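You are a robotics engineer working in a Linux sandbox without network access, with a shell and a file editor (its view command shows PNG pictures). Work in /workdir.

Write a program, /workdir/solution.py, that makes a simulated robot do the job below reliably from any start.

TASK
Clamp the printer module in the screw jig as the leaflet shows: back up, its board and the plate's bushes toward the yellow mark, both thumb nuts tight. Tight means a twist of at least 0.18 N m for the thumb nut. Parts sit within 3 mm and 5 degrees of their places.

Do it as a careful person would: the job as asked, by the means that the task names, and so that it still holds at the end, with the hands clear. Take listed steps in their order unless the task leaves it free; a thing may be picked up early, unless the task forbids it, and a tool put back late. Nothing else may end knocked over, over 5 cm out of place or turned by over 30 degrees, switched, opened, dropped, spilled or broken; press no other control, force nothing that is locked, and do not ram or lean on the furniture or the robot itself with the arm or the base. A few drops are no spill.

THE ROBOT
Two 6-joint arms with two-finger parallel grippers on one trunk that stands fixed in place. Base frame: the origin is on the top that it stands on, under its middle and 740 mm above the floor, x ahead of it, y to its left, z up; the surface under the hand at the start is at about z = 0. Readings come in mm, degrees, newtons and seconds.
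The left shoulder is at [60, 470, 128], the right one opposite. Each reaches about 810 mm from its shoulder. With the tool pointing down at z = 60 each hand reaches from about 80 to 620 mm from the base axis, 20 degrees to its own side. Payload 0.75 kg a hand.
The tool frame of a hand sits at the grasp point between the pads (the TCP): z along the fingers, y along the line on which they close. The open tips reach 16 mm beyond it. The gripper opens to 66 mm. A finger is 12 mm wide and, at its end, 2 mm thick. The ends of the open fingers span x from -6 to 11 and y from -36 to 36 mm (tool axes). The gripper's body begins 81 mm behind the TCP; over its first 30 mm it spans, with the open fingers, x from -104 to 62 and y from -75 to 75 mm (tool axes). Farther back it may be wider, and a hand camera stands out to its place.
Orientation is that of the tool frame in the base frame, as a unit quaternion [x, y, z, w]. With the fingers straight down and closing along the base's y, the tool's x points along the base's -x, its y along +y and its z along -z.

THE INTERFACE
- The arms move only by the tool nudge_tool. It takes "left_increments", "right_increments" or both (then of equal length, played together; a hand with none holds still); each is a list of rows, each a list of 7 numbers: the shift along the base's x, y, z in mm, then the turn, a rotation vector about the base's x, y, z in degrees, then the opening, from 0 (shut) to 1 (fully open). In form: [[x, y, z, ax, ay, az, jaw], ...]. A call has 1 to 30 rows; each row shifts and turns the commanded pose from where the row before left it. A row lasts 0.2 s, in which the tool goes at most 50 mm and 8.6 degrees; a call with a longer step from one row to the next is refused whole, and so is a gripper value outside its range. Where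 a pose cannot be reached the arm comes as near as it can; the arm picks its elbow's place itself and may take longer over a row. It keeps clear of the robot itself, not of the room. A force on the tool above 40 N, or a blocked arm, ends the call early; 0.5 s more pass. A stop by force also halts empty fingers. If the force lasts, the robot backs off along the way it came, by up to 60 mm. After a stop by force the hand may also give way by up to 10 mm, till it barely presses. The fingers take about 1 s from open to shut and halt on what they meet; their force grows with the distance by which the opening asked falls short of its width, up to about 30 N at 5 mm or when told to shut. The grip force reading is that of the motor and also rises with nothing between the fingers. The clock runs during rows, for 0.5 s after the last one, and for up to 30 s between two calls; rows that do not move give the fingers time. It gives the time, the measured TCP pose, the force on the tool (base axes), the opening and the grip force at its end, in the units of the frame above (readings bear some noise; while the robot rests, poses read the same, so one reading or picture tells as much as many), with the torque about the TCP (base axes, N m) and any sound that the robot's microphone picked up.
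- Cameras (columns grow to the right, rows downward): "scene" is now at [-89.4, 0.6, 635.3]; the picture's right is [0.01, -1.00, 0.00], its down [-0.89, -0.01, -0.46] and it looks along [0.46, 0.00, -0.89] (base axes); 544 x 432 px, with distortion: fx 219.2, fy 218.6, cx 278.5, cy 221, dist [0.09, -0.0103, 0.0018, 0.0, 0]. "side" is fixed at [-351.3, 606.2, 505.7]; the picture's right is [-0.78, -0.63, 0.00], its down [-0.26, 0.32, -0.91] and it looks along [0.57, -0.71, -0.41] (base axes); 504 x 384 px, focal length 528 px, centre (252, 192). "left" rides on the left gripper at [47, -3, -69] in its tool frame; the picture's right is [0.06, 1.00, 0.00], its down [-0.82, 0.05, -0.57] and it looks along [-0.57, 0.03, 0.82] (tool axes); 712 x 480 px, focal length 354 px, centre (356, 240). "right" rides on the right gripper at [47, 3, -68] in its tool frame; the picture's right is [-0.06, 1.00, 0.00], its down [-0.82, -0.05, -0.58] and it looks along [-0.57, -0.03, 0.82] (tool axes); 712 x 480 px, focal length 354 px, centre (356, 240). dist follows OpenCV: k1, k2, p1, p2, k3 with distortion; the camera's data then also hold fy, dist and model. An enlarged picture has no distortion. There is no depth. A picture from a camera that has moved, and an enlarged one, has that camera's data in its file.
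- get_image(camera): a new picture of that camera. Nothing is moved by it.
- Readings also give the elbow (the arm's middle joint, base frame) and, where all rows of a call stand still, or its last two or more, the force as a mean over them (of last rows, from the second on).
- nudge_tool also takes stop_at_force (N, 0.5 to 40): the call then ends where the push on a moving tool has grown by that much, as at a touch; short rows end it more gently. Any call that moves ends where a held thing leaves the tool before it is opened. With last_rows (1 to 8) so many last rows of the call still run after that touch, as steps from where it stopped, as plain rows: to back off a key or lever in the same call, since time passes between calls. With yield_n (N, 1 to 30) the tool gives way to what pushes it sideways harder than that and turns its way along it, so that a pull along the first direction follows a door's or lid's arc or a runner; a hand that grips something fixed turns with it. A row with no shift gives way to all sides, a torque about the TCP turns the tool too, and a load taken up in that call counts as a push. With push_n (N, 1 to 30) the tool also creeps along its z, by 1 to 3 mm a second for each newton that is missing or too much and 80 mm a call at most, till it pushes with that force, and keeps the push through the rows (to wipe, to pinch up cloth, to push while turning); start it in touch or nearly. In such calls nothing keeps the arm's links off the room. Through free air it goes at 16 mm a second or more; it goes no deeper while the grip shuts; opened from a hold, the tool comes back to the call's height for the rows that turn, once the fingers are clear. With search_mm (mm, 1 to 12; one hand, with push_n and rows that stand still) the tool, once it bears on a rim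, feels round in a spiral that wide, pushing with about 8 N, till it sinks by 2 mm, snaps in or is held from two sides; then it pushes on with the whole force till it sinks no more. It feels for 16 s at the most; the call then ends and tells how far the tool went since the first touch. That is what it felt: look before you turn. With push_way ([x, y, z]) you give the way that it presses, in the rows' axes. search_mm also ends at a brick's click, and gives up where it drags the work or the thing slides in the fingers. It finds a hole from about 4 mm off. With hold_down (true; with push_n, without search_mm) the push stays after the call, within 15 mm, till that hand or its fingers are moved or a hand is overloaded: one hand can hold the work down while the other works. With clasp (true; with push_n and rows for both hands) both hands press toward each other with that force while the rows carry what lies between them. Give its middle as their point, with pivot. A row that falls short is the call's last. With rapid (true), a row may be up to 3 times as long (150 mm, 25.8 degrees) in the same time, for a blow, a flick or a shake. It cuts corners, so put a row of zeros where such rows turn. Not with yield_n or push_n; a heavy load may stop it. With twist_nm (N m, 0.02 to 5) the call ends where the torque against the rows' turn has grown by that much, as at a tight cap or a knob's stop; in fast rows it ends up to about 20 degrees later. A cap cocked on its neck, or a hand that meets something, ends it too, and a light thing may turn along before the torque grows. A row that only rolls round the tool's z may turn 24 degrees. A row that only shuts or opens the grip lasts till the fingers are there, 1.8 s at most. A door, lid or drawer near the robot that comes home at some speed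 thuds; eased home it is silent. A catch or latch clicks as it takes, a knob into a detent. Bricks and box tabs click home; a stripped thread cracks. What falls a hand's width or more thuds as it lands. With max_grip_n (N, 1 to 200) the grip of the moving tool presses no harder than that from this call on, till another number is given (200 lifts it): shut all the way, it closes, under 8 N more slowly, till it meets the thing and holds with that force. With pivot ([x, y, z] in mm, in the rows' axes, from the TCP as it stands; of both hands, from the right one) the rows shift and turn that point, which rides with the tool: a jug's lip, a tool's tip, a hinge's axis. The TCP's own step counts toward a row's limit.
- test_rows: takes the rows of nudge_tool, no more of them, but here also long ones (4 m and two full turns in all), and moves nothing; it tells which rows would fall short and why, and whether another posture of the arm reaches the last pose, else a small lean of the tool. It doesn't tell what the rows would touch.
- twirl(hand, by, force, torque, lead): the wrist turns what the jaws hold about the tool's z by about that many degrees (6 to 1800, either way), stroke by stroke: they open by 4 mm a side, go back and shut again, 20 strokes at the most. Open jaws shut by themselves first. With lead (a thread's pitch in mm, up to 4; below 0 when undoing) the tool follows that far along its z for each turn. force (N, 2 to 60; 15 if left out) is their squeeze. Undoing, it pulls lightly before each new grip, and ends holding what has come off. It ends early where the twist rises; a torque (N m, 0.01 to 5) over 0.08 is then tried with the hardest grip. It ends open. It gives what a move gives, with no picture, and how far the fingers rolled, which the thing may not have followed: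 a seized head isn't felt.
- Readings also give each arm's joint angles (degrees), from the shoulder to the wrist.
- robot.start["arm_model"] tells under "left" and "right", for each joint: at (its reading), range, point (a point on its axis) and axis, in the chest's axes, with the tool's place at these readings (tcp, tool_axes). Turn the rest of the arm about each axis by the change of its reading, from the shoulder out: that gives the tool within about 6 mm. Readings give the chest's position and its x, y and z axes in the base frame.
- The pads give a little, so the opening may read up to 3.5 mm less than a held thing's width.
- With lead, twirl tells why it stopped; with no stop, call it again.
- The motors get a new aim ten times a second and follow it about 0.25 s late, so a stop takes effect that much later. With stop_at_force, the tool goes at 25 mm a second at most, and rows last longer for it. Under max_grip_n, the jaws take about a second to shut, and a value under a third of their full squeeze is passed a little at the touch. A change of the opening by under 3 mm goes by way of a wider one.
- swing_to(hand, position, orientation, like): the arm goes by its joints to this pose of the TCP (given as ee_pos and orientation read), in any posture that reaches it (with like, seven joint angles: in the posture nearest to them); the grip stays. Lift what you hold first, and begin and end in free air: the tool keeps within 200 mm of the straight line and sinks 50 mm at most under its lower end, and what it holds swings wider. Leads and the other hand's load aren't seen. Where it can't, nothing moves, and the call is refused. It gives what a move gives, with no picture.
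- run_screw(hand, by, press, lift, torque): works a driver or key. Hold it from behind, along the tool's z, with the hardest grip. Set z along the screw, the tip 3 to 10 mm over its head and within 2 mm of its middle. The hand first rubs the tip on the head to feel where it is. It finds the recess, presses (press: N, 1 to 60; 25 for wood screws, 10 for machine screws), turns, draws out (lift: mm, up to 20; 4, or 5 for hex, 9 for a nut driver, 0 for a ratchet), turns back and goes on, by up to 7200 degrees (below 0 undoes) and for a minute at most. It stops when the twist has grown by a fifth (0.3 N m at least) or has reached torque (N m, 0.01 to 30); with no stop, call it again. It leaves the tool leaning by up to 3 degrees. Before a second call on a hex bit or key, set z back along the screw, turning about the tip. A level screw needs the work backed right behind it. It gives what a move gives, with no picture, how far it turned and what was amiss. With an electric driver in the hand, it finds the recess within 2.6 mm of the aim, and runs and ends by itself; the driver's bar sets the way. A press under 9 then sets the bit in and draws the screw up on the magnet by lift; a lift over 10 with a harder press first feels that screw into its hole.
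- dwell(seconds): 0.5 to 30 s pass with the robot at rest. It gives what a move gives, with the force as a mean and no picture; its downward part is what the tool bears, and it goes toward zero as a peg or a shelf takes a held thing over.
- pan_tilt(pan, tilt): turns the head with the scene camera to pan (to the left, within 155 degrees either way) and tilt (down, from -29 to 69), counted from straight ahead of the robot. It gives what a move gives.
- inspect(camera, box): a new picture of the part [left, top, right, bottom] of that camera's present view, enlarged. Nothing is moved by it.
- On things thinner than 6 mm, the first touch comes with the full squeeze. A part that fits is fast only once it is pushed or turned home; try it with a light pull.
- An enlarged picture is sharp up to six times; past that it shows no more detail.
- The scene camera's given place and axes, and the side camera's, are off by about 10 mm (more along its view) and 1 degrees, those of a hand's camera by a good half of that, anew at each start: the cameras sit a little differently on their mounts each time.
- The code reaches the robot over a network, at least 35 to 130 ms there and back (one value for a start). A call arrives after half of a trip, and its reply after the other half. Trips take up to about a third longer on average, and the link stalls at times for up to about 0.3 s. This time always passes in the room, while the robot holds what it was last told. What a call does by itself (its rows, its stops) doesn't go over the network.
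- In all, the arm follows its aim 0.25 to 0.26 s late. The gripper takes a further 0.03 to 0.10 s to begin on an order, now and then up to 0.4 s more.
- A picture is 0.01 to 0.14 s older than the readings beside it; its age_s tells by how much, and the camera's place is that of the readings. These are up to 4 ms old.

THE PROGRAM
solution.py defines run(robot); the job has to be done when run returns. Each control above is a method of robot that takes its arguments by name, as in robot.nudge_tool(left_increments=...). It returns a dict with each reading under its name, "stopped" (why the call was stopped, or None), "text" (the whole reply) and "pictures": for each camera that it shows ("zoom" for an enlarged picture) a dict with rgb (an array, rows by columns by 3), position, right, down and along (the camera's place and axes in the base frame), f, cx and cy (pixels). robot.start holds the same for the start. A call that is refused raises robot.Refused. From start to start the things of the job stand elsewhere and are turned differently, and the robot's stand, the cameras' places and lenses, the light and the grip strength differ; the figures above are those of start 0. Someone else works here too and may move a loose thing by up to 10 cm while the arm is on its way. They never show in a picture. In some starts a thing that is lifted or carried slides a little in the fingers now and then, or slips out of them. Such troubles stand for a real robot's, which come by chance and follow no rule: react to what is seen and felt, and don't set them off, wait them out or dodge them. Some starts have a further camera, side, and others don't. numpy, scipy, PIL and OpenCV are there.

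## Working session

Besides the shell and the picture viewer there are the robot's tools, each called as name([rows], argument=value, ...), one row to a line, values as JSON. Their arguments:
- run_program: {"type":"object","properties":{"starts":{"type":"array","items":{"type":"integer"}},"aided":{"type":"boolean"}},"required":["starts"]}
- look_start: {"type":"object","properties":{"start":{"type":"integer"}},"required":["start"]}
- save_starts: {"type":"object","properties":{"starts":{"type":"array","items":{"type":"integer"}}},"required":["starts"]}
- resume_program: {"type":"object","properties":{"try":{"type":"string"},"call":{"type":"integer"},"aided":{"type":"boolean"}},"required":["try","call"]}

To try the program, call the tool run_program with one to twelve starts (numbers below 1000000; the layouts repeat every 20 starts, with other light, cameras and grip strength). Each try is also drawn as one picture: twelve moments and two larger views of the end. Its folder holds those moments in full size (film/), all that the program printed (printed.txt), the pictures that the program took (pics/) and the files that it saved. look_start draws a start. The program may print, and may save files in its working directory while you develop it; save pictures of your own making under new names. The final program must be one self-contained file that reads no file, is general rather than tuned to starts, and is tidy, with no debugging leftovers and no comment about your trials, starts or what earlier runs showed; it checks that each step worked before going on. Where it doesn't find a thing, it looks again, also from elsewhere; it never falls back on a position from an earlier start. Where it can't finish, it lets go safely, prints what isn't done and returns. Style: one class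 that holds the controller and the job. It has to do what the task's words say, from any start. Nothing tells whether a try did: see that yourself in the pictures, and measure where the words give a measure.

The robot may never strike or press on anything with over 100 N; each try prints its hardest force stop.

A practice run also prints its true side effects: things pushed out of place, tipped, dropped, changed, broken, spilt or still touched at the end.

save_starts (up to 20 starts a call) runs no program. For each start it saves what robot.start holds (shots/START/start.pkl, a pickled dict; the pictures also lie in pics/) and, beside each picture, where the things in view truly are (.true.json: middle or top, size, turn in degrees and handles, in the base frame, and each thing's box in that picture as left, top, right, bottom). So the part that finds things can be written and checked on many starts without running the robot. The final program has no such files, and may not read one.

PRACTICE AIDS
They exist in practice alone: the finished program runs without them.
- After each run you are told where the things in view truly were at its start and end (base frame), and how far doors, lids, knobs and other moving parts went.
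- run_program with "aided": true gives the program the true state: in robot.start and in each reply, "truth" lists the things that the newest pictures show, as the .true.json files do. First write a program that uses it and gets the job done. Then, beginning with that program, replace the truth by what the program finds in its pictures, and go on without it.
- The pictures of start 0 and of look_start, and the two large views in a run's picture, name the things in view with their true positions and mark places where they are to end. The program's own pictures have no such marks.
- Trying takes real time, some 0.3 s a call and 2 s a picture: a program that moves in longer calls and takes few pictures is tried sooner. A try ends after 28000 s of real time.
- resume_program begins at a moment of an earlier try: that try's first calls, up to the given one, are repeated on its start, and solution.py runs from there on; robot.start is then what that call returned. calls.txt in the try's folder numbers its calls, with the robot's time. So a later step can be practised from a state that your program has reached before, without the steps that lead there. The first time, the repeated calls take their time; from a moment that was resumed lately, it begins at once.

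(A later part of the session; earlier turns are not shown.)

```bash
cd /workdir && sed -n 255,545p src/c_job.py
```

```text
        return at

    def call(self, control, **arguments):
        """Works a control and takes in the readings; the farther an arm has gone, the less its errors are known."""
        self.reply = getattr(self.robot, control)(**arguments)
        for hand, arm in self.arms.items():
            moved = twist(inv(chain(arm, arm.angles)[0]) @ self.reading(hand))
            drift = 0.15 ** 2 * np.linalg.norm(moved[:3]) / 100 + 0.1 ** 2 * np.linalg.norm(moved[3:])
            self.loosen(hand, np.eye(6) * np.radians(1) ** 2 * drift)
            read = np.radians(self.reply[hand + "_joint angles"])[JOINTS]
            angles = solve(arm, self.reading(hand), read)
            arm.angles, arm.width = read if angles is None else angles, self.reply[hand + "_grip_width"]
        return self.reply

    def posture(self, hand, target, bend=27):
        """The joint readings with which the tool truly is at the target, or None if that is out of easy reach."""
        arm = self.arms[hand]
        angles = solve(arm, target, arm.rest)
        if angles is None:
            return None
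        angles = angles - arm.offsets
        within = np.all(np.abs(angles - arm.limits.mean(1)) < np.ptp(arm.limits, axis=1) / 2 - np.radians(5))
        return angles if within and angles[2] > np.radians(bend) and abs(angles[3]) < 1.3 else None

    def lags(self, hand, angles):
        """How far each joint's aim is off it after it has turned down, and after it has turned up."""
        arm, lags = self.arms[hand], LAGS.copy()
        wrist = apply(chain(arm, angles)[0] @ inv(arm.tool), arm.points[4])
        lags[0, 1] -= SHOULDER_LAG * np.hypot(*(wrist - arm.points[1])[:2])
        return np.radians(lags) + arm.habit

    def nudge(self, hand, rows, aim, **options):
        """Plays rows that lead the arm's aim to these joint angles. Whether nothing stopped them."""
        arm = self.arms[hand]
        for first in range(0, len(rows), 30):
            part = [[*row, arm.opening / 66] for row in rows[first:first + 30]]
            reply = self.call("nudge_tool", **{hand + "_increments": part}, **options)
            arm.aim_known &= not reply["stopped"] and "out of reach" not in reply["text"]
            if reply["stopped"]:
                arm.aim = arm.angles
                return False
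        arm.aim = aim
        return True

    def drive(self, hand, aims):
        """Leads the arm's aim through these joint angles, a row each or as many as it takes."""
        arm, rows = self.arms[hand], []
        poses = [chain(arm, angles)[0] for angles in [arm.aim] + aims]
        for a, b in zip(poses, poses[1:]):
            row = np.r_[b[:3, 3] - a[:3, 3], np.degrees(a[:3, :3] @ twist(inv(a) @ b)[3:])]
            parts = int(max(np.linalg.norm(row[:3]) / 48, np.linalg.norm(row[3:]) / 8.4)) + 1
            rows += [row / parts] * parts
        if not self.nudge(hand, rows, aims[-1]):
            raise RuntimeError(f"the {hand} arm was stopped")

    def follow(self, hand, path, free=True):
        """Leads the joints along a path, each aimed ahead by its lag; moves in free air refine the lags."""
        arm, aims, each = self.arms[hand], [], np.arange(6)
        last, lag, way, run = arm.angles, arm.aim - arm.angles, np.zeros(6, int), np.zeros(6)
        for angles in path:
            moves, up = np.abs(angles - last) > np.radians(0.06), (angles > last).astype(int)
            run = np.where(moves, run * (up == way) + np.abs(angles - last), run)
            way, last = np.where(moves, up, way), np.where(moves, angles, last)
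            lag = np.where(run > 0, self.lags(hand, angles)[way, each], lag)
            aims.append(angles + lag)
        self.drive(hand, aims + aims[-1:])
        if free and arm.aim_known:
            short = np.clip(path[-1] - arm.angles, -0.006, 0.006)
            arm.habit[way, each] += 0.4 * short * np.minimum(1, run / np.radians(0.5))

    def step(self, hand, target, speed=35, free=True):
        """One straight move toward a true pose. Gives what is left to go."""
        arm, want = self.arms[hand], self.posture(hand, target, bend=16)
        if want is None:
            raise RuntimeError(f"the {hand} hand cannot reach where it has to go")
        if not arm.aim_known and self.where(hand)[2, 3] > TRAVEL - 12:
            self.swing(hand, chain(arm, arm.angles + self.lags(hand, arm.angles).mean(0))[0])
        start, miss, path = arm.angles, want - arm.angles, []
        ends = [chain(arm, angles)[0][:3, 3] for angles in (start, want)]
        rows = int(1.5 * max(np.linalg.norm(ends[1] - ends[0]) / speed, np.degrees(np.abs(miss).max()) / 7)) + 2
        for share in (1 - np.cos(np.linspace(0, np.pi, rows + 1)[1:])) / 2:
            at = chain(arm, start + share * miss)[0]
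            at[:3, 3] = ends[0] + share * (ends[1] - ends[0])
            angles = solve(arm, at, start + share * miss)
            path.append(start + share * miss if angles is None else angles)
        self.follow(hand, path, free)
        return self.left_to(hand, target)

    def left_to(self, hand, target):
        """The shift and the turn, in the base's axes, from the finger tips to where the target puts them."""
        at = self.where(hand)
        return np.r_[apply(target, TIP) - apply(at, TIP), np.degrees(at[:3, :3] @ twist(inv(at) @ target)[3:])]

    def go(self, hand, target, within=1.0, tries=4, speed=35):
        """Moves straight to a true pose, again and again until the hand is within so many mm of it."""
        for n in range(tries + 1):
            miss = np.linalg.norm(self.left_to(hand, target) * (1, 1, 0.4, 0.6, 0.6, 0.8))
            if miss < within or n == tries:
                break
            self.step(hand, target, speed)
        if miss > within + 5 and tries > 1:
            self.arms[hand].aim_known = False
            raise RuntimeError(f"the {hand} hand does not get where it has to go")

    def rise(self, hand):
        """Draws the hand straight up, slowly at first, to a height that clears everything."""
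        for up, speed in ((20, 8), (TRAVEL, 35)):
            at = self.where(hand)
            if at[2, 3] < TRAVEL - 5:
                self.step(hand, self.feasible(hand, raised(at, min(up, TRAVEL - at[2, 3]))), speed)

    def travel(self, hand, target, within=3.0):
        """Goes to a true pose by way of a height that clears the things on the table."""
        if np.linalg.norm(self.left_to(hand, target)[[0, 1, 5]]) > 25:
            self.rise(hand)
            if target[2, 3] < TRAVEL - 5:
                self.go(hand, self.feasible(hand, raised(target, TRAVEL - target[2, 3])), 6, 2)
        self.go(hand, target, within)

    def park(self, hand):
        if np.linalg.norm(self.left_to(hand, PARK[hand])[:3]) > 60:
            self.travel(hand, PARK[hand], 10)

    def swing(self, hand, at):
        """Swings the arm to a pose as read, which also makes its aim known."""
        arm = self.arms[hand]
        self.call("swing_to", hand=hand, position=at[:3, 3].tolist(), like=self.reply[hand + "_joint angles"],
                  orientation=Rotation.from_matrix(at[:3, :3]).as_quat().tolist())
        arm.aim_known = not self.reply["stopped"]
        arm.aim = solve(arm, at, arm.angles) if arm.aim_known else arm.angles

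    def feasible(self, hand, target):
        """The target, leaning toward the shoulder as far as is needed to reach it."""
        toward = self.arms[hand].points[1] - target[:3, 3]
        axis = np.cross((0, 0, 1), toward) / np.hypot(*toward[:2])
        for lean in np.radians(np.arange(0, 41, 4)):
            at = pose(target[:3, 3]) @ pose(turn=axis * lean) @ pose(-target[:3, 3]) @ target
            if self.posture(hand, at) is not None:
                return at
        return target

    def grip(self, hand, opening):
        arm = self.arms[hand]
        arm.opening = float(np.clip(opening, 0, 66))
        self.drive(hand, [arm.aim] * 2)

    def jog(self, hand, turn):
        """Turns single joints a little while friction holds the others; one that has stuck is pulled on harder."""
        arm = self.arms[hand]
        (down, up), lag = self.lags(hand, arm.angles), arm.aim - arm.angles
        lag = np.where(turn > 0, np.maximum(lag, up), np.where(turn < 0, np.minimum(lag, down), (down + up) / 2))
        self.drive(hand, [arm.angles + lag + share * turn for share in (0.3, 0.7, 1, 1)])

    def wound(self, hand):
        """How far the hand's aim is rolled about its z, in degrees."""
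        return self.arms[hand].sense * np.degrees(self.arms[hand].aim[5])

    def roll(self, hand, to, pace, **options):
        """Rolls the hand about its z, by so many degrees a row, till it is wound so far. Whether it got there."""
        arm, by = self.arms[hand], to - self.wound(hand)
        rows = int(abs(by) / pace) + 1
        row = np.r_[0, 0, 0, chain(arm, arm.aim)[0][:3, 2] * by / rows]
        return self.nudge(hand, [row] * rows, np.r_[arm.aim[:5], arm.sense * np.radians(to)], **options)

    def ease(self, hand):
        """Takes the strain off the joints, which their friction then holds where they are."""
        arm = self.arms[hand]
        self.drive(hand, [arm.angles + self.lags(hand, arm.angles).mean(0)] * 2)

    # ------------------------------------------------------------ planning

    def clearance(self, target, opening, without):
        """How far the hand at this pose stays from everything but this thing."""
        points = apply(target, hand_points(opening))
        gaps = [gap_to(self.model(name), apply(inv(self.where(name)), points)) for name in ("jig", "leaflet") + LOOSE
                if name in self.within and name != without]
        return min(gaps + [gap_to(ROBOT, points), points[:, 2].min() + 3])

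    def strain(self, hand, target, opening, without):
        """A cost for working at this pose: it grows with a straight elbow, a wound-up wrist and things nearby."""
        key = hand, opening, without, tuple(target.round(3).flat)
        if key not in self.strains:
            gap = self.clearance(target, opening, without)
            low = self.posture(hand, target) if gap > -6 else None
            high = None if low is None else self.posture(hand, target @ pose((0, 0, -28)), 20)
            self.strains[key] = np.inf if high is None else (
                max(0, 55 - np.degrees(min(low[2], high[2]))) / 10 + (low[5] / 2.4) ** 4 + max(0, 8 - gap) ** 2 / 20)
        return self.strains[key]

    def plan(self, name, at, frame, places, options):
        """The cheapest move that takes a thing from this pose to one of the places in the frame."""
        kind, base, best = kind_of(name), self.where(frame), SimpleNamespace(cost=np.inf)
        for hand in HANDS:
            for grasp, cost in options:
                if cost < best.cost:
                    cost += self.strain(hand, at @ grasp, kind.opening, name)
                for place in places:
                    if cost >= best.cost:
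                        break
                    total = cost + self.strain(hand, base @ place @ grasp, kind.width + 6, name) * (1.5 if frame else 1)
                    if total < best.cost:
                        best = SimpleNamespace(cost=total, hand=hand, name=name, grasp=grasp, frame=frame, place=place)
        return best

    def spots(self, name):
        """Poses for a thing on free mat, where both hands reach best."""
        mat = cv2.medianBlur(self.masks["mat"].astype(np.uint8), 5)
        free = cv2.distanceTransform(mat, cv2.DIST_L2, 5) * GRID > np.hypot(*kind_of(name).size) / 2 + 18
        reach = np.max([np.linalg.norm(TABLE - arm.points[1, :2], axis=2) for arm in self.arms.values()], 0)
        reach[~free | (np.linalg.norm(TABLE, axis=2) < 125)] = np.inf
        found = []
        while len(found) < 3 and np.isfinite(reach.min()):
            found.append(TABLE[np.unravel_index(reach.argmin(), reach.shape)])
            reach[np.linalg.norm(TABLE - found[-1], axis=2) < 50] = np.inf
        return [level(*spot, 0, turn) for spot in found for turn in range(0, 360, 45)]

    def next_move(self):
        """The move that brings the next part to the jig, or first to where a hand can take it there."""
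        left = [name for name in LOOSE if name not in self.done]
        kind, self.strains = kind_of(left[0]), {}
        if left[0] in NUTS:
            studs = [[stud @ level(0, 0, 0, turn) for turn in range(0, 360, 30)] for stud in kind.places
                     if all(stud[0, 3] != place[0, 3] for place in self.done.values())]
            choices = [list(zip(order, studs)) for order in (left, left[::-1])[:len(left)]]
        else:
            choices = [[(left[0], kind.places)]]
        for name in ["jig"] + [name for name, _ in choices[0]]:
            if name not in self.within:
                raise RuntimeError(f"the {name} is not to be seen")
        plans = [[(self.plan(name, self.where(name), "jig", places, kind.grasps), name, places)
                  for name, places in choice] for choice in choices]
        direct, name, places = min(min(plans, key=lambda plan: sum(min(move.cost, 2 * RELAY) for move, _, _ in plan)),
                                   key=lambda entry: entry[0].cost)
        if direct.cost < RELAY:
            return direct
        self.look_round()
        spots = self.spots(name)
        onward = [self.plan(name, spot, "jig", places, kind.grasps).cost for spot in spots]
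        spots = [spot for spot, cost in zip(spots, onward) if cost < min(min(onward) + 1, direct.cost - RELAY / 2)]
        relay = self.plan(name, self.where(name), None, spots, kind.grasps + kind.lifts)
        if min(relay.cost, direct.cost) > 4 * RELAY:
            raise RuntimeError(f"no hand can take the {name} to the jig")
        return relay if relay.cost + RELAY / 2 < direct.cost else direct

    # ------------------------------------------------------------ handling

    def above(self, move, height, back=0.0):
        """The tool's pose on its way to a grasp, so far from it and so far to the camera's side."""
        aside = kind_of(move.name).slant * min(height, 26)
        return self.where(move.name) @ pose((0, aside, 0)) @ move.grasp @ pose((back, 0, -height))

    def look_over(self, move):
        """Brings the open hand down toward a thing, looking at it on the way."""
        hand, name = move.hand, move.name
        self.park(HANDS[hand == "left"])
        self.arms[hand].opening, self.move = kind_of(name).opening, move
        for height, back in ((130, 35), (65, 20), (30, 0)):
            target = self.feasible(hand, self.above(move, height, back))
            (self.go if height < 100 else self.travel)(hand, target, 1.5 + height / 25)
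            view = self.picture(hand)
            if not self.follow_up(view, name):
                raise RuntimeError(f"the {name} is not where it was")
            if np.linalg.norm(self.where(name, "jig")[:2, 3]) < 80:
                self.sight(view, "jig")

    def pick(self, move):
        """Takes the thing that the hand is over, and lifts it a little."""
        hand, name = move.hand, move.name
        self.go(hand, self.above(move, 25), 1.4, 3, 15)
        target = self.above(move, 0)
        for allowed in (6, 3.5, 3.5):
            left = self.step(hand, target, 8, free=False)
            if left[2] < -allowed:
                raise RuntimeError(f"the fingers do not get round the {name}")
            if np.linalg.norm(left[:3] * (1, 1, 0.5)) < 1.5:
                break
        self.ease(hand)
        move.origin = self.where(name)
        self.hang(name, hand, spread(1.2, 1.5))
        self.grip(hand, 0)
        self.go(hand, raised(self.where(hand), 25), 3, 1, 12)
        self.check_hold(move, self.picture(hand))

    def holds(self, move):
        """Whether the fingers have shut on something as wide as the thing."""
        arm = self.arms[move.hand]
        return arm.opening == 0 and abs(arm.width - kind_of(move.name).width) < 7

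    def check_hold(self, move, view):
        """Makes sure that the thing is still in the hand; the estimate follows it if it has slid."""
        self.loosen(move.name, spread(0.3, 0.4))
```

```bash
cd /workdir && for s in 6 11 12 15 18 19; do echo == $s; grep -B7 "do not get round" runs/016_start$s/notes.txt | grep -v "  see" | cut -c1-190 | head -40; done
```

```text
== 6
[24|37]     step l 69.3 left [0.03 0.5  0.68 0.05 0.15 0.03] lag [-0.   -0.13  0.19  0.28 -0.18  0.06] F [1.4, -1.9, 4.3]
[26|39]     step l 39.6 left [ 1.01  0.77  0.19  0.11 -0.16 -0.02] lag [-0.2  -0.15  0.22  0.06 -0.22 -0.08] F [0.5, -2.4, 4.2]
[28|40]     step l 5.4 left [ 0.08 -0.18  0.13 -0.12 -0.06 -0.03] lag [-0.15 -0.18  0.26  0.05 -0.4  -0.14] F [0.3, -1.1, 5.3]
[29|42]     step l 24.9 left [-0.87  1.46 -4.12  0.1  -0.12 -0.41] lag [ 0.2   0.13  0.75  0.11 -1.   -0.44] F [3.6, -4.6, 19.1]
[30|44]     step l 4.5 left [-0.81  1.63 -4.14  0.23  0.12 -0.3 ] lag [ 0.08  0.24  0.63 -0.09 -0.77 -0.51] F [3.8, -3.5, 19.6]
[30|44] TROUBLE the fingers do not get round the nest
--
[48|74]     step l 39.3 left [-0.95  1.16 -0.62  0.01  0.18 -0.13] lag [-0.2  -0.18  0.41  0.27 -0.29 -0.43] F [-0.4, -1.8, 5.4]
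[50|76]     step l 6.8 left [-1.43 -0.2   0.04 -0.05  0.34  0.05] lag [-0.18 -0.11  0.26  0.47 -0.18 -0.39] F [1.7, -1.1, 4.6]
[51|77]     step l 1.4 left [-1.11 -0.58  1.15 -0.04  0.33  0.06] lag [-0.17 -0.13  0.1   0.53  0.1  -0.39] F [0.4, -2.6, 4.5]
[52|79]     step l 24.1 left [-0.93  0.37 -3.84  0.21  0.28  0.01] lag [ 0.12  0.4   0.38  0.56 -0.54 -0.52] F [5.0, -3.5, 19.2]
[53|80]     step l 4.0 left [-0.73  0.36 -3.84  0.23  0.28  0.24] lag [ 0.09  0.39  0.38  0.57 -0.56 -0.33] F [3.0, 0.3, 15.6]
[53|80] TROUBLE the fingers do not get round the nest
--
[69|109]     step l 65.0 left [ 3.03  1.05 -0.55  0.14 -0.19 -0.02] lag [-0.52 -0.12  0.21  0.04 -0.14 -0.42] F [0.3, -0.8, 4.9]
[71|111]     step l 42.3 left [ 0.68 -0.33  0.44 -0.04 -0.2  -0.05] lag [-0.21 -0.2   0.13  0.02 -0.18 -0.21] F [0.7, -2.4, 5.1]
[73|113]     step l 5.4 left [ 0.1  -0.89 -0.68  0.04 -0.13  0.15] lag [-0.11 -0.01  0.06 -0.1  -0.29  0.09] F [0.3, -1.3, 5.2]
[74|115]     step l 25.6 left [-0.75  0.9  -4.05  0.17 -0.19  0.01] lag [ 0.24  0.2   0.56  0.04 -0.91 -0.08] F [2.6, -1.0, 17.1]
[75|116]     step l 4.2 left [-0.93  1.06 -3.96  0.02  0.16 -0.43] lag [ 0.07  0.23  0.56  0.13 -0.79 -0.71] F [4.6, -1.8, 18.1]
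[75|116] TROUBLE the fingers do not get round the nest
--
[91|144]     step l 66.0 left [ 1.46 -0.84 -1.07 -0.1  -0.17  0.28] lag [ 0.01  0.05  0.11  0.07 -0.53  0.05] F [0.5, -2.3, 5.6]
[93|145]     step l 42.3 left [ 0.84 -0.23 -1.45  0.04 -0.03 -0.05] lag [-0.16  0.2   0.08  0.09 -0.48 -0.19] F [-0.1, -2.2, 5.1]
[95|147]     step l 7.3 left [-0.22  0.41 -0.66  0.16  0.01 -0.01] lag [-0.08  0.14  0.13  0.07 -0.36 -0.04] F [0.9, -1.2, 5.6]
[96|149]     step l 25.7 left [-0.96  1.65 -4.27  0.41 -0.05 -0.16] lag [ 0.27  0.49  0.46 -0.04 -0.78 -0.08] F [4.4, -0.4, 19.7]
[97|150]     step l 4.7 left [-0.93  1.71 -4.18  0.41  0.29 -0.16] lag [ 0.09  0.57  0.38  0.08 -0.59 -0.4 ] F [4.9, -4.4, 19.7]
[97|150] TROUBLE the fingers do not get round the nest
== 11
[24|41]     step l 69.5 left [ 0.11  1.3  -1.21  0.4   0.16  0.26] lag [-0.2   0.13 -0.02 -0.22  0.07  0.28] F [1.0, -1.9, 4.9]
[26|42]     step l 40.8 left [ 0.14  0.86 -0.67 -0.1   0.12 -0.07] lag [-0.05 -0.09  0.25 -0.09 -0.33 -0.04] F [1.4, -1.7, 5.6]
[28|44]     step l 5.9 left [ 0.02  1.21 -0.34 -0.13  0.09  0.02] lag [-0.3  -0.23  0.43  0.03 -0.44 -0.44] F [-0.3, -1.5, 4.4]
[29|46]     step l 25.6 left [ 0.19  1.38 -3.79 -0.05  0.11  0.3 ] lag [-0.38  0.22  0.66 -0.14 -0.97  0.29] F [0.3, -5.1, 18.9]
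[30|47]     step l 4.0 left [ 0.28  1.28 -3.69 -0.05  0.11  0.3 ] lag [-0.38  0.22  0.62  0.23 -0.95  0.27] F [0.0, -2.8, 17.8]
[30|47] TROUBLE the fingers do not get round the nest
--
[46|80]     step l 66.8 left [ 0.94  0.81 -0.34  0.03 -0.11  0.07] lag [-0.11 -0.1   0.35 -0.24 -0.42  0.11] F [1.1, -2.0, 4.8]
[48|82]     step l 40.2 left [ 1.19 -0.6  -0.67  0.06 -0.06 -0.16] lag [-0.06  0.15  0.08 -0.27 -0.4  -0.06] F [1.3, -2.1, 5.6]
[50|83]     step l 6.0 left [ 0.15 -0.03  0.03 -0.08 -0.12  0.33] lag [-0.19 -0.02  0.23 -0.25 -0.44  0.01] F [1.0, -2.8, 5.6]
[51|85]     step l 25.0 left [-0.09  1.35 -3.71  0.14  0.24  0.13] lag [-0.37  0.38  0.49 -0.1  -0.84 -0.  ] F [-0.2, -3.1, 16.9]
[52|87]     step l 4.0 left [-0.09  1.36 -3.71  0.15  0.23  0.18] lag [-0.36  0.38  0.48  0.22 -0.82  0.02] F [-1.2, -0.6, 14.9]
[52|87] TROUBLE the fingers do not get round the nest
== 12
[24|40]     step l 69.2 left [-0.31 -0.43  1.05 -0.12  0.07 -0.12] lag [ 0.12 -0.22 -0.02 -0.02 -0.03 -0.05] F [0.8, -0.2, 5.2]
[26|42]     step l 39.6 left [ 0.4  -0.71  0.38 -0.08 -0.01  0.12] lag [ 0.1  -0.1  -0.16 -0.03 -0.04  0.14] F [0.2, 0.1, 4.2]
[28|44]     step l 4.6 left [-0.02 -0.39 -0.1  -0.04  0.06 -0.01] lag [-0.12 -0.08 -0.12  0.05 -0.06  0.04] F [0.8, -1.4, 4.4]
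[29|46]     step l 25.0 left [-0.13  1.16 -5.25  0.13  0.16  0.4 ] lag [-0.26  0.49  0.23 -0.1  -0.7   0.48] F [-1.9, -1.1, 17.0]
[30|47]     step l 5.4 left [-0.13  1.06 -5.15  0.13  0.16  0.4 ] lag [-0.25  0.49  0.2  -0.1  -0.67  0.48] F [-0.7, -4.3, 17.2]
[30|47] TROUBLE the fingers do not get round the nest
--
[46|79]     step l 66.9 left [ 0.04  0.73 -1.17  0.    0.11  0.02] lag [-0.01 -0.12  0.1  -0.05 -0.32 -0.03] F [1.2, -1.0, 4.6]
[48|81]     step l 41.5 left [ 0.59  0.56 -1.47 -0.05  0.3  -0.2 ] lag [-0.15  0.03  0.02  0.14 -0.38 -0.52] F [1.0, -0.4, 5.5]
[50|82]     step l 6.2 left [-0.25  0.72 -0.53  0.11  0.14 -0.1 ] lag [-0.26 -0.05  0.09  0.17 -0.25 -0.39] F [0.6, -1.1, 4.2]
[51|84]     step l 25.6 left [-1.19  1.55 -5.37  0.31  0.41  0.27] lag [-0.31  0.55  0.34  0.06 -0.66  0.09] F [0.4, -3.4, 22.0]
[52|86]     step l 5.7 left [-1.09  1.45 -5.27  0.31  0.41  0.27] lag [-0.32  0.56  0.3   0.25 -0.63  0.08] F [-3.5, 1.2, 16.7]
[52|86] TROUBLE the fingers do not get round the nest
--
[68|117]     step l 66.1 left [-0.89  0.18 -0.86 -0.08 -0.07  0.01] lag [ 0.18 -0.26  0.4  -0.12 -0.57  0.2 ] F [1.1, -0.7, 3.8]
[70|119]     step l 41.3 left [ 0.07 -0.    0.51 -0.18  0.09 -0.  ] lag [ 0.02 -0.29  0.2   0.08 -0.42 -0.1 ] F [1.0, -0.6, 4.7]
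[72|120]     step l 4.6 left [-0.4   0.38  0.57  0.08 -0.16 -0.01] lag [-0.16 -0.39  0.33 -0.08 -0.39  0.04] F [0.5, -1.7, 4.1]
[73|122]     step l 24.5 left [-0.81  1.56 -5.46  0.35  0.01  0.31] lag [-0.19  0.29  0.7  -0.35 -1.02  0.67] F [-0.6, -4.9, 19.0]
[74|124]     step l 5.7 left [-0.88  1.58 -5.45  0.41 -0.09  0.31] lag [-0.08  0.28  0.73 -0.48 -1.03  0.82] F [0.5, -5.4, 19.6]
[74|124] TROUBLE the fingers do not get round the nest
--
[90|156]     step l 66.6 left [-0.16 -0.15  1.2   0.09 -0.21  0.02] lag [ 0.29 -0.4   0.2  -0.36 -0.14  0.35] F [1.9, -1.4, 4.4]
[92|158]     step l 39.3 left [ 0.3   0.61  1.63  0.05 -0.18 -0.03] lag [ 0.18 -0.57  0.25 -0.41 -0.08  0.25] F [0.7, -1.2, 5.1]
[94|160]     step l 3.5 left [-0.15 -0.14  0.7  -0.18  0.1  -0.28] lag [-0.27 -0.59  0.29 -0.13 -0.22 -0.21] F [1.5, -1.6, 4.2]
[95|162]     step l 24.3 left [-1.16  1.21 -4.94  0.07  0.25  0.23] lag [-0.3  -0.    0.72 -0.17 -0.84  0.01] F [0.8, -3.8, 18.1]
[96|163]     step l 5.2 left [-1.11  1.27 -4.91  0.26  0.36  0.41] lag [-0.3   0.15  0.5   0.19 -0.52  0.54] F [1.3, -4.4, 17.7]
[96|163] TROUBLE the fingers do not get round the nest
--
[112|193]     step l 68.2 left [-0.38 -0.99  0.86  0.02  0.12  0.15] lag [ 0.24 -0.39 -0.06 -0.09  0.16  0.28] F [1.7, -1.3, 5.1]
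[114|195]     step l 39.8 left [ 0.05  0.04 -1.13  0.1   0.12 -0.01] lag [ 0.14 -0.25  0.09 -0.14 -0.07  0.15] F [-0.1, -1.3, 4.7]
[116|197]     step l 6.0 left [-0.85 -0.65  0.16 -0.2  -0.31 -0.21] lag [-0.04 -0.63  0.47 -0.31 -0.48  0.33] F [-0.5, -0.1, 5.2]
[117|199]     step l 24.7 left [-2.02  1.54 -5.05  0.31  0.16 -0.11] lag [-0.11 -0.1   0.86 -0.34 -0.83  0.42] F [1.0, -5.8, 18.1]
[118|200]     step l 5.7 left [-1.92  1.54 -5.05  0.31  0.16 -0.11] lag [ 0.27 -0.09  0.85 -0.34 -0.83  0.4 ] F [0.2, -1.5, 17.1]
[118|200] TROUBLE the fingers do not get round the nest
== 15
[24|39]     step l 71.2 left [-0.66 -0.06 -0.28  0.17  0.06 -0.03] lag [-0.04  0.13  0.04 -0.13  0.03 -0.14] F [-0.1, -2.6, 5.7]
[26|41]     step l 38.8 left [-0.3  -0.52 -0.36 -0.11 -0.05 -0.15] lag [ 0.07  0.07  0.11  0.16 -0.22  0.12] F [0.5, -0.6, 5.0]
[28|42]     step l 4.0 left [ 0.39 -0.27  0.99 -0.1   0.03  0.04] lag [-0.2  -0.04 -0.03  0.23  0.02 -0.29] F [1.2, -2.6, 5.6]
[29|44]     step l 24.0 left [-1.05  1.45 -4.23 -0.03  0.15 -0.14] lag [-0.13  0.35  0.66 -0.04 -0.97 -0.47] F [0.1, -3.4, 22.2]
[30|45]     step l 4.6 left [-0.83  1.45 -4.23 -0.03  0.16 -0.31] lag [-0.15  0.36  0.65  0.25 -0.97 -0.55] F [0.1, -3.2, 19.1]
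[30|45] TROUBLE the fingers do not get round the nest
== 18
[24|37]     step l 69.8 left [ 0.45 -0.03 -0.25  0.05  0.21  0.09] lag [ 0.13  0.16  0.01  0.17 -0.13 -0.05] F [1.0, 1.0, 5.6]
[26|39]     step l 39.8 left [ 1.35 -0.35  0.9   0.18  0.36  0.04] lag [ 0.1   0.4  -0.49  0.01  0.34  0.27] F [1.2, -0.9, 7.7]
[28|41]     step l 3.6 left [ 0.71 -0.49 -0.53 -0.09 -0.05 -0.15] lag [ 0.18  0.33 -0.11 -0.07 -0.2   0.01] F [1.6, 2.1, 5.6]
[29|43]     step l 25.5 left [-2.1  -0.01 -4.05 -0.04  0.44  0.25] lag [ 0.1   0.86  0.42  0.42 -0.78 -0.06] F [-2.8, 6.0, 31.1]
[30|44]     step l 4.6 left [-2.01  0.04 -3.95  0.05  0.48  0.14] lag [ 0.13  0.89  0.34  0.29 -0.7   0.01] F [0.6, 5.5, 30.3]
[30|44] TROUBLE the fingers do not get round the nest
--
[46|70]     step l 67.8 left [-0.46  0.15 -1.5   0.13 -0.22  0.24] lag [ 0.1   0.06  0.36  0.   -0.61  0.22] F [1.0, -0.3, 5.5]
[48|72]     step l 41.4 left [ 0.49  0.43 -0.74  0.06 -0.31  0.13] lag [-0.03  0.07  0.3   0.01 -0.67  0.08] F [1.5, -2.0, 6.6]
[50|74]     step l 5.4 left [ 0.51 -0.37 -1.03 -0.05  0.02 -0.16] lag [ 0.12  0.4   0.15  0.07 -0.59 -0.11] F [1.1, 1.0, 5.6]
[51|76]     step l 26.0 left [-0.91 -1.18 -3.96  0.14  0.43  0.12] lag [ 0.44  1.1   0.33  0.15 -1.1   0.39] F [0.4, 5.1, 27.3]
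[52|77]     step l 4.2 left [-0.95 -1.05 -3.94  0.21  0.58  0.11] lag [ 0.45  1.2   0.23  0.07 -0.96  0.47] F [-4.1, 4.9, 28.2]
[52|77] TROUBLE the fingers do not get round the nest
== 19
[190|310]     step l 67.3 left [ 0.3  -0.82  0.69 -0.11  0.03  0.09] lag [ 0.12 -0.08 -0.04 -0.2  -0.06  0.18] F [1.4, -1.3, 5.4]
[192|312]     step l 39.6 left [ 1.81  0.74  0.97 -0.16  0.18  0.06] lag [-0.23 -0.51  0.32 -0.12 -0.17 -0.23] F [0.3, -1.8, 5.1]
[194|314]     step l 4.5 left [ 1.09  0.17  0.59 -0.08  0.06  0.01] lag [-0.34 -1.91  0.25 -0.11 -0.14 -0.4 ] F [-2.8, -8.9, -1.9]
[195|316]     step l 24.7 left [ 1.12  0.54 -4.12  0.07  0.21 -0.22] lag [-0.52  0.25  0.62 -0.14 -1.07 -0.41] F [-2.3, 1.0, 20.0]
[196|317]     step l 4.3 left [ 1.12  0.54 -4.02  0.07  0.21 -0.22] lag [-0.52  0.24  0.61 -0.1  -1.05 -0.71] F [-3.0, 2.7, 20.3]
[196|317] TROUBLE the fingers do not get round the nest
--
[212|350]     step l 67.1 left [-0.31  0.04  0.34  0.14 -0.16 -0.08] lag [ 0.32 -0.12  0.07 -0.38  0.15  0.31] F [0.4, -1.6, 5.6]
[214|352]     step l 40.0 left [-0.3   0.36 -1.01  0.02 -0.06 -0.14] lag [ 0.32 -0.09  0.29 -0.39 -0.19  0.3 ] F [-0.6, -2.1, 5.9]
[216|354]     step l 5.9 left [ 0.13  0.18 -0.57 -0.12  0.03  0.25] lag [-0.14 -0.16  0.35 -0.31 -0.29  0.48] F [-0.7, -1.3, 5.6]
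[217|356]     step l 25.6 left [ 0.47  0.71 -3.87  0.24  0.27  0.04] lag [-0.38  0.4   0.53 -0.1  -0.83 -0.05] F [-3.5, -1.3, 20.7]
[218|357]     step l 4.0 left [ 0.58  0.75 -3.74  0.4   0.2  -0.07] lag [-0.36  0.48  0.42  0.14 -0.65 -0.51] F [-2.5, -2.2, 21.0]
[218|357] TROUBLE the fingers do not get round the nest
--
[234|390]     step l 66.3 left [-0.31 -1.94  0.51 -0.16  0.27  0.29] lag [ 0.   -0.05 -0.1  -0.04 -0.09  0.1 ] F [-0.2, -1.3, 5.4]
[236|391]     step l 40.3 left [ 0.18 -0.04 -0.39 -0.27 -0.11  0.24] lag [ 0.24 -0.25  0.31 -0.19 -0.38  0.55] F [0.1, -2.0, 4.6]
[238|393]     step l 5.1 left [-0.43  0.08  0.13 -0.14 -0.02 -0.13] lag [-0.08 -0.32  0.31 -0.26 -0.32  0.32] F [-1.0, -0.7, 5.4]
[239|395]     step l 24.8 left [ 0.71  1.19 -3.79  0.12  0.2  -0.5 ] lag [-0.39  0.11  0.76 -0.19 -1.12 -0.32] F [-2.9, 1.6, 19.9]
[240|396]     step l 4.0 left [ 0.51  1.36 -3.64  0.43  0.31 -0.36] lag [-0.48  0.26  0.54  0.08 -0.78 -0.85] F [-3.5, -2.0, 21.7]
[240|396] TROUBLE the fingers do not get round the nest
--
[321|535]     step l 67.9 left [-0.68  0.92  0.48  0.2   0.12  0.11] lag [-0.08 -0.04  0.06  0.14  0.03  0.25] F [-1.5, 1.2, 4.6]
[323|536]     step l 39.7 left [-0.33  1.12  1.31 -0.18  0.25 -0.42] lag [ 0.02 -0.55  0.38  0.15 -0.19 -0.27] F [-0.7, -1.1, 4.9]
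[325|538]     step l 3.9 left [-0.02  1.17 -0.37 -0.09  0.02 -0.07] lag [-0.17 -1.92  0.54  0.03 -0.38 -0.2 ] F [-3.1, -9.1, -0.3]
[326|540]     step l 25.5 left [ 1.31  0.21 -3.85  0.29  0.15 -0.08] lag [-0.59  0.5   0.5   0.08 -0.87 -0.34] F [-4.1, 0.9, 24.5]
[327|541]     step l 4.1 left [ 1.18  0.33 -3.73  0.4   0.19 -0.07] lag [-0.6   0.53  0.44  0.21 -0.75 -0.73] F [-5.8, 3.5, 27.6]
[327|541] TROUBLE the fingers do not get round the nest
```

```bash
cd /workdir && cat > w/nestpick.py <<'E'
import glob,re,sys
for d in sorted(sum([glob.glob(f"runs/{r}_start*") for r in sys.argv[1:]],[])):
    try: L=open(d+"/notes.txt").read().split("\n")
    except: continue
    for i,l in enumerate(L):
        if "PLAN nest" in l:
            g=re.search(r"(left|right) cost ([\d.]+) grasp (\[.*?\]) (\[.*?\])",l)
            out=None
            for j in range(i+1,len(L)):
                if "TROUBLE" in L[j] or " grip " in L[j]:
                    st=[x for x in L[i:j] if "step" in x]
                    m=re.search(r"left (\[.*?\]).*F (.*)",st[-1]) if st else None
                    out=(m.group(1)[:22] if m else None, m.group(2) if m else None, L[j].split("] ")[1][:22]);break
            print(d[5:],g.groups(),out)
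E
python3 w/nestpick.py 015 016 | cut -c1-220
```

```text
016_start11 ('left', '1.26', '[ 43.7  -26.15  23.94]', '[-0.    0.98  0.21]') ('[ 0.28  1.28 -3.69 -0.', '[0.0, -2.8, 17.8]', 'TROUBLE the fingers do')
016_start11 ('left', '1.26', '[ 43.7  -26.15  23.94]', '[-0.    0.98  0.21]') ('[-0.09  1.36 -3.71  0.', '[-1.2, -0.6, 14.9]', 'TROUBLE the fingers do')
016_start11 ('left', '1.26', '[-43.7   26.15  23.94]', '[-0.   -0.98  0.21]') ('[ 0.35  0.31 -2.57 -0.', '[-0.9, -4.1, 13.0]', 'grip left 0 -> 22.1 29')
016_start12 ('left', '1.28', '[ 43.7  -26.15  23.94]', '[-0.    0.98  0.21]') ('[-0.13  1.06 -5.15  0.', '[-0.7, -4.3, 17.2]', 'TROUBLE the fingers do')
016_start12 ('left', '1.28', '[ 43.7  -26.15  23.94]', '[-0.    0.98  0.21]') ('[-1.09  1.45 -5.27  0.', '[-3.5, 1.2, 16.7]', 'TROUBLE the fingers do')
016_start12 ('left', '1.28', '[-43.7   26.15  23.94]', '[-0.   -0.98  0.21]') ('[-0.88  1.58 -5.45  0.', '[0.5, -5.4, 19.6]', 'TROUBLE the fingers do')
016_start12 ('left', '1.28', '[-43.7   26.15  23.94]', '[-0.   -0.98  0.21]') ('[-1.11  1.27 -4.91  0.', '[1.3, -4.4, 17.7]', 'TROUBLE the fingers do')
016_start12 ('left', '1.28', '[-43.7   26.15  23.94]', '[-0.   -0.98  0.21]') ('[-1.92  1.54 -5.05  0.', '[0.2, -1.5, 17.1]', 'TROUBLE the fingers do')
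016_start12 ('left', '1.28', '[-43.7   26.15  23.94]', '[-0.   -0.98  0.21]') ('[-0.77 -0.83  0.09 -0.', '[5.7, -5.3, -2.5]', 'grip left 0 -> 11.4 22')
016_start13 ('left', '1.25', '[-43.7   26.15  23.94]', '[-0.   -0.98  0.21]') ('[-0.73  0.5  -2.21  0.', '[0.2, -0.9, 13.7]', 'grip left 0 -> 21.5 33')
016_start14 ('left', '1.88', '[43.7  26.15 23.94]', '[-0.   -0.98  0.21]') ('[ 0.51  0.98 -0.22 -0.', '[7.6, -9.8, -4.7]', 'grip left 0 -> 11.7 23')
016_start15 ('left', '1.71', '[43.7  26.15 23.94]', '[-0.   -0.98  0.21]') ('[-0.83  1.45 -4.23 -0.', '[0.1, -3.2, 19.1]', 'TROUBLE the fingers do')
016_start15 ('left', '1.71', '[ 43.7 -22.9  25. ]', '[-0.  1. -0.]') ('[ 0.18 -0.32  0.3   0.', '[0.7, -1.6, 4.0]', 'grip left 0 -> 11.3 32')
016_start16 ('right', '1.23', '[43.7  26.15 23.94]', '[-0.   -0.98  0.21]') ('[-0.27 -0.56  0.89  0.', '[-1.1, 0.8, 4.4]', 'grip right 0 -> 23.3 3')
016_start16 ('right', '1.23', '[-43.7  -26.15  23.94]', '[-0.    0.98  0.21]') ('[ 0.82  0.36 -0.17  0.', '[-5.4, -9.5, 1.8]', 'grip right 0 -> 11.5 3')
016_start17 ('left', '1.77', '[-43.7  -26.15  23.94]', '[-0.    0.98  0.21]') ('[-0.81  0.51 -1.18  0.', '[-1.2, 0.3, 9.8]', 'grip left 0 -> 11.5 32')
016_start18 ('left', '1.23', '[ 43.7  -26.15  23.94]', '[-0.    0.98  0.21]') ('[-2.01  0.04 -3.95  0.', '[0.6, 5.5, 30.3]', 'TROUBLE the fingers do')
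016_start18 ('left', '1.24', '[ 43.7  -26.15  23.94]', '[-0.    0.98  0.21]') ('[-0.95 -1.05 -3.94  0.', '[-4.1, 4.9, 28.2]', 'TROUBLE the fingers do')
016_start18 ('left', '1.24', '[-43.7   26.15  23.94]', '[-0.   -0.98  0.21]') ('[ 0.51  0.99 -1.62  0.', '[0.4, -3.7, 10.5]', 'grip left 0 -> 11.4 21')
016_start19 ('left', '1.54', '[-43.7  -26.15  23.94]', '[-0.    0.98  0.21]') ('[-0.76  1.65 -2.01  0.', '[1.3, -0.5, 13.7]', 'grip left 0 -> 22.4 27')
016_start19 ('left', '1.56', '[-43.7  -26.15  23.94]', '[-0.    0.98  0.21]') ('[-0.92  0.18 -2.29  0.', '[1.7, -0.5, 10.0]', 'grip left 0 -> 11.8 26')
016_start19 ('left', '1.56', '[-43.7  -26.15  23.94]', '[-0.    0.98  0.21]') ('[-0.81 -0.26  0.14  0.', '[2.5, 7.6, 1.7]', 'grip left 0 -> 11.6 27')
016_start19 ('left', '1.56', '[43.7  26.15 23.94]', '[-0.   -0.98  0.21]') ('[-0.67  1.25 -2.58  0.', '[0.2, -2.6, 9.4]', 'grip left 0 -> 11.6 26')
016_start19 ('left', '1.56', '[-43.7  -26.15  23.94]', '[-0.    0.98  0.21]') ('[ 1.12  0.54 -4.02  0.', '[-3.0, 2.7, 20.3]', 'TROUBLE the fingers do')
016_start19 ('left', '1.56', '[-43.7  -26.15  23.94]', '[-0.    0.98  0.21]') ('[ 0.58  0.75 -3.74  0.', '[-2.5, -2.2, 21.0]', 'TROUBLE the fingers do')
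016_start19 ('left', '1.56', '[-43.7  -26.15  23.94]', '[-0.    0.98  0.21]') ('[ 0.51  1.36 -3.64  0.', '[-3.5, -2.0, 21.7]', 'TROUBLE the fingers do')
016_start19 ('left', '1.56', '[43.7  26.15 23.94]', '[-0.   -0.98  0.21]') ('[-1.48 -0.11 -0.24  0.', '[-0.4, -1.2, 6.2]', 'grip left 0 -> 11.6 26')
016_start19 ('left', '1.56', '[43.7  26.15 23.94]', '[-0.   -0.98  0.21]') ('[-1.18 -0.23  0.7  -0.', '[2.5, 1.2, 2.0]', 'grip left 0 -> 23.0 27')
016_start19 ('left', '1.56', '[-43.7  -26.15  23.94]', '[-0.    0.98  0.21]') ('[ 1.18  0.33 -3.73  0.', '[-5.8, 3.5, 27.6]', 'TROUBLE the fingers do')
016_start6 ('left', '1.72', '[43.7  26.15 23.94]', '[-0.   -0.98  0.21]') ('[-0.81  1.63 -4.14  0.', '[3.8, -3.5, 19.6]', 'TROUBLE the fingers do')
016_start6 ('left', '1.65', '[43.7  26.15 23.94]', '[-0.   -0.98  0.21]') ('[-0.73  0.36 -3.84  0.', '[3.0, 0.3, 15.6]', 'TROUBLE the fingers do')
016_start6 ('left', '1.65', '[-43.7  -26.15  23.94]', '[-0.    0.98  0.21]') ('[-0.93  1.06 -3.96  0.', '[4.6, -1.8, 18.1]', 'TROUBLE the fingers do')
016_start6 ('left', '1.65', '[43.7  26.15 23.94]', '[-0.   -0.98  0.21]') ('[-0.93  1.71 -4.18  0.', '[4.9, -4.4, 19.7]', 'TROUBLE the fingers do')
016_start6 ('left', '1.65', '[-43.7  -26.15  23.94]', '[-0.    0.98  0.21]') ('[-0.22 -0.14 -2.9   0.', '[-1.3, 4.5, 10.8]', 'grip left 0 -> 21.8 30')
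016_start6 ('left', '1.63', '[ 43.7  -26.15  23.94]', '[-0.    0.98  0.21]') ('[ 0.02  1.3  -1.02  0.', '[0.7, -2.3, 7.0]', 'grip left 0 -> 22.0 29')
016_start6 ('left', '1.54', '[-43.7   26.15  23.94]', '[-0.   -0.98  0.21]') ('[ 0.4  -0.88 -0.56 -0.', '[-2.8, 4.1, 1.3]', 'grip left 0 -> 11.4 30')
016_start6 ('left', '1.47', '[-43.7   26.15  23.94]', '[-0.   -0.98  0.21]') ('[-0.43  0.86  0.68  0.', '[-4.1, 8.2, 1.0]', 'grip left 0 -> 11.4 29')
016_start8 ('right', '1.25', '[43.7  26.15 23.94]', '[-0.   -0.98  0.21]') ('[ 0.25 -1.22 -0.37 -0.', '[-0.8, -1.4, 3.8]', 'grip right 0 -> 23.1 3')
016_start8 ('right', '1.26', '[-43.7  -26.15  23.94]', '[-0.    0.98  0.21]') ('[ 0.03 -0.97 -1.36 -0.', '[0.9, 3.4, 4.8]', 'grip right 0 -> 21.7 3')
016_start9 ('left', '1.82', '[-43.7  22.9  25. ]', '[-0. -1. -0.]') ('[ 0.52  0.58  2.   -0.', '[4.2, -3.0, 4.2]', 'grip left 0 -> 11.4 33')
```

```bash
cd /workdir && ls runs/016_start12 | head -50; cat w/mont.py; cat w/ov.py
```

```text
calls.txt
film
film.png
log.pkl
notes.txt
pics
printed.txt
solution.py
v006.jpg
v007.jpg
v008.jpg
v009.jpg
v010.jpg
v011.jpg
v012.jpg
v013.jpg
v015.jpg
v017.jpg
v019.jpg
v021.jpg
v023.jpg
v025.jpg
v027.jpg
v037.jpg
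v038.jpg
v039.jpg
v040.jpg
v041.jpg
v042.jpg
v043.jpg
v045.jpg
v047.jpg
v049.jpg
v059.jpg
v060.jpg
v061.jpg
v062.jpg
v063.jpg
v064.jpg
v065.jpg
v067.jpg
v069.jpg
v071.jpg
v081.jpg
v082.jpg
v083.jpg
v084.jpg
v085.jpg
v086.jpg
v087.jpg
import sys,cv2,numpy as np,glob
def mont(files,out,cols=3,w=640):
    ims=[]
    for f in files:
        im=cv2.imread(f) if isinstance(f,str) else f
        im=cv2.resize(im,(w,int(im.shape[0]*w/im.shape[1])),interpolation=cv2.INTER_AREA if w<im.shape[1] else cv2.INTER_CUBIC)
        if isinstance(f,str): cv2.putText(im,f.split('/')[-1][:-4],(4,16),0,0.55,(255,0,255),2)
        ims.append(im)
    h=max(i.shape[0] for i in ims)
    ims=[np.pad(i,((0,h-i.shape[0]),(0,0),(0,0))) for i in ims]
    while len(ims)%cols: ims.append(np.zeros_like(ims[0]))
    cv2.imwrite(out,np.vstack([np.hstack(ims[r:r+cols]) for r in range(0,len(ims),cols)]))
if __name__=='__main__':
    run=glob.glob('runs/%s*'%sys.argv[1])[0]; cols=int(sys.argv[2]); w=int(sys.argv[3])
    fs=[]
    for a in sys.argv[4:]:
        g=sorted(glob.glob(f'{run}/pics/{int(a):03d}_*.png')) if a.isdigit() else sorted(glob.glob(f'{run}/{a}'))
        fs+=g
    mont(fs,'w/m.png',cols,w)
"""usage: ov.py RUN cols width n:name ...   (refit=1 to refit with the present code)"""
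import sys,pickle,glob,os; sys.path.insert(0,'.'); sys.path.insert(0,'w')
import solution as S, numpy as np, cv2
from types import SimpleNamespace as N
from mont import mont
def load(run):
    d=glob.glob(f'/workdir/runs/{run}*')[0]; L=pickle.load(open(d+'/log.pkl','rb')); L['dir']=d; return L
def view(L,f):
    rgb=cv2.imread('%s/v%03d.jpg'%(L['dir'],f['n']))[...,::-1].astype(np.float32)
    return N(rgb=rgb,tints=S.tint(rgb),f=f['f'],centre=f['centre'],size=np.array(rgb.shape[1::-1]),given=f['given'])
def model(f,name): return S.fingers(f['widths'][name]) if name in S.HANDS else S.KINDS[name.split()[0]].model
def others(f):
    fr=f['frames']; return [(model(f,o),fr[o]) for o in S.HANDS+('jig',)+S.LOOSE if o!=f['name'] and o in fr and (f['camera']==o+' camera' or o not in S.HANDS and np.linalg.norm(fr[o][:3,3]-fr[f['name']][:3,3])<200)]
def draw(v,r,crop=True,txt=''):
    k=3; im=cv2.resize(np.ascontiguousarray(v.rgb[...,::-1]).astype(np.uint8),None,fx=k,fy=k,interpolation=cv2.INTER_CUBIC)
    if hasattr(r,'line'):
        px=S.project(v,S.apply(r.at,r.line.points))
        for p,ok in zip(px,r.found&(np.abs(r.miss)<1.5)): cv2.circle(im,tuple(np.round(((p+0.5)*k-0.5)*16).astype(int).tolist()),30,(0,255,0) if ok else (255,0,255),-1,cv2.LINE_AA,4)
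        if crop:
            c=(px.max(0)+px.min(0))/2*k; h=max(np.ptp(px[:,0])*0.75,np.ptp(px[:,1]))*k*0.6+30; h=min(h,240*k)
            im=cv2.getRectSubPix(im,(int(h*2.66),int(h*2)),tuple(np.clip(c,(h*1.33,h),np.array(im.shape[1::-1])-(h*1.33,h))))
    im=cv2.resize(im,(800,int(800*im.shape[0]/im.shape[1])),interpolation=cv2.INTER_AREA); cv2.putText(im,txt,(5,22),0,0.8,(255,0,255),2)
    return im
if __name__=='__main__':
    L=load(sys.argv[1]); ims=[]
    for a in sys.argv[4:]:
        n,name=a.split(':'); f=max([f for f in L['fits'] if f['n']==int(n) and f['name'].startswith(name)],key=lambda f:f['seen'].support); v=view(L,f); r=f['seen']
        if os.environ.get('refit'):
            m=model(f,f['name']); r=S.fit(v,m,f['guess'],f['doubt'],others(f),reach=6,start=S.rough(v,m,f['guess'],f['doubt'],others(f)))
        ims.append(draw(v,r,txt='%s %.2f'%(a,r.support)))
    mont(ims,'w/m.png',int(sys.argv[2]),int(sys.argv[3]))
```

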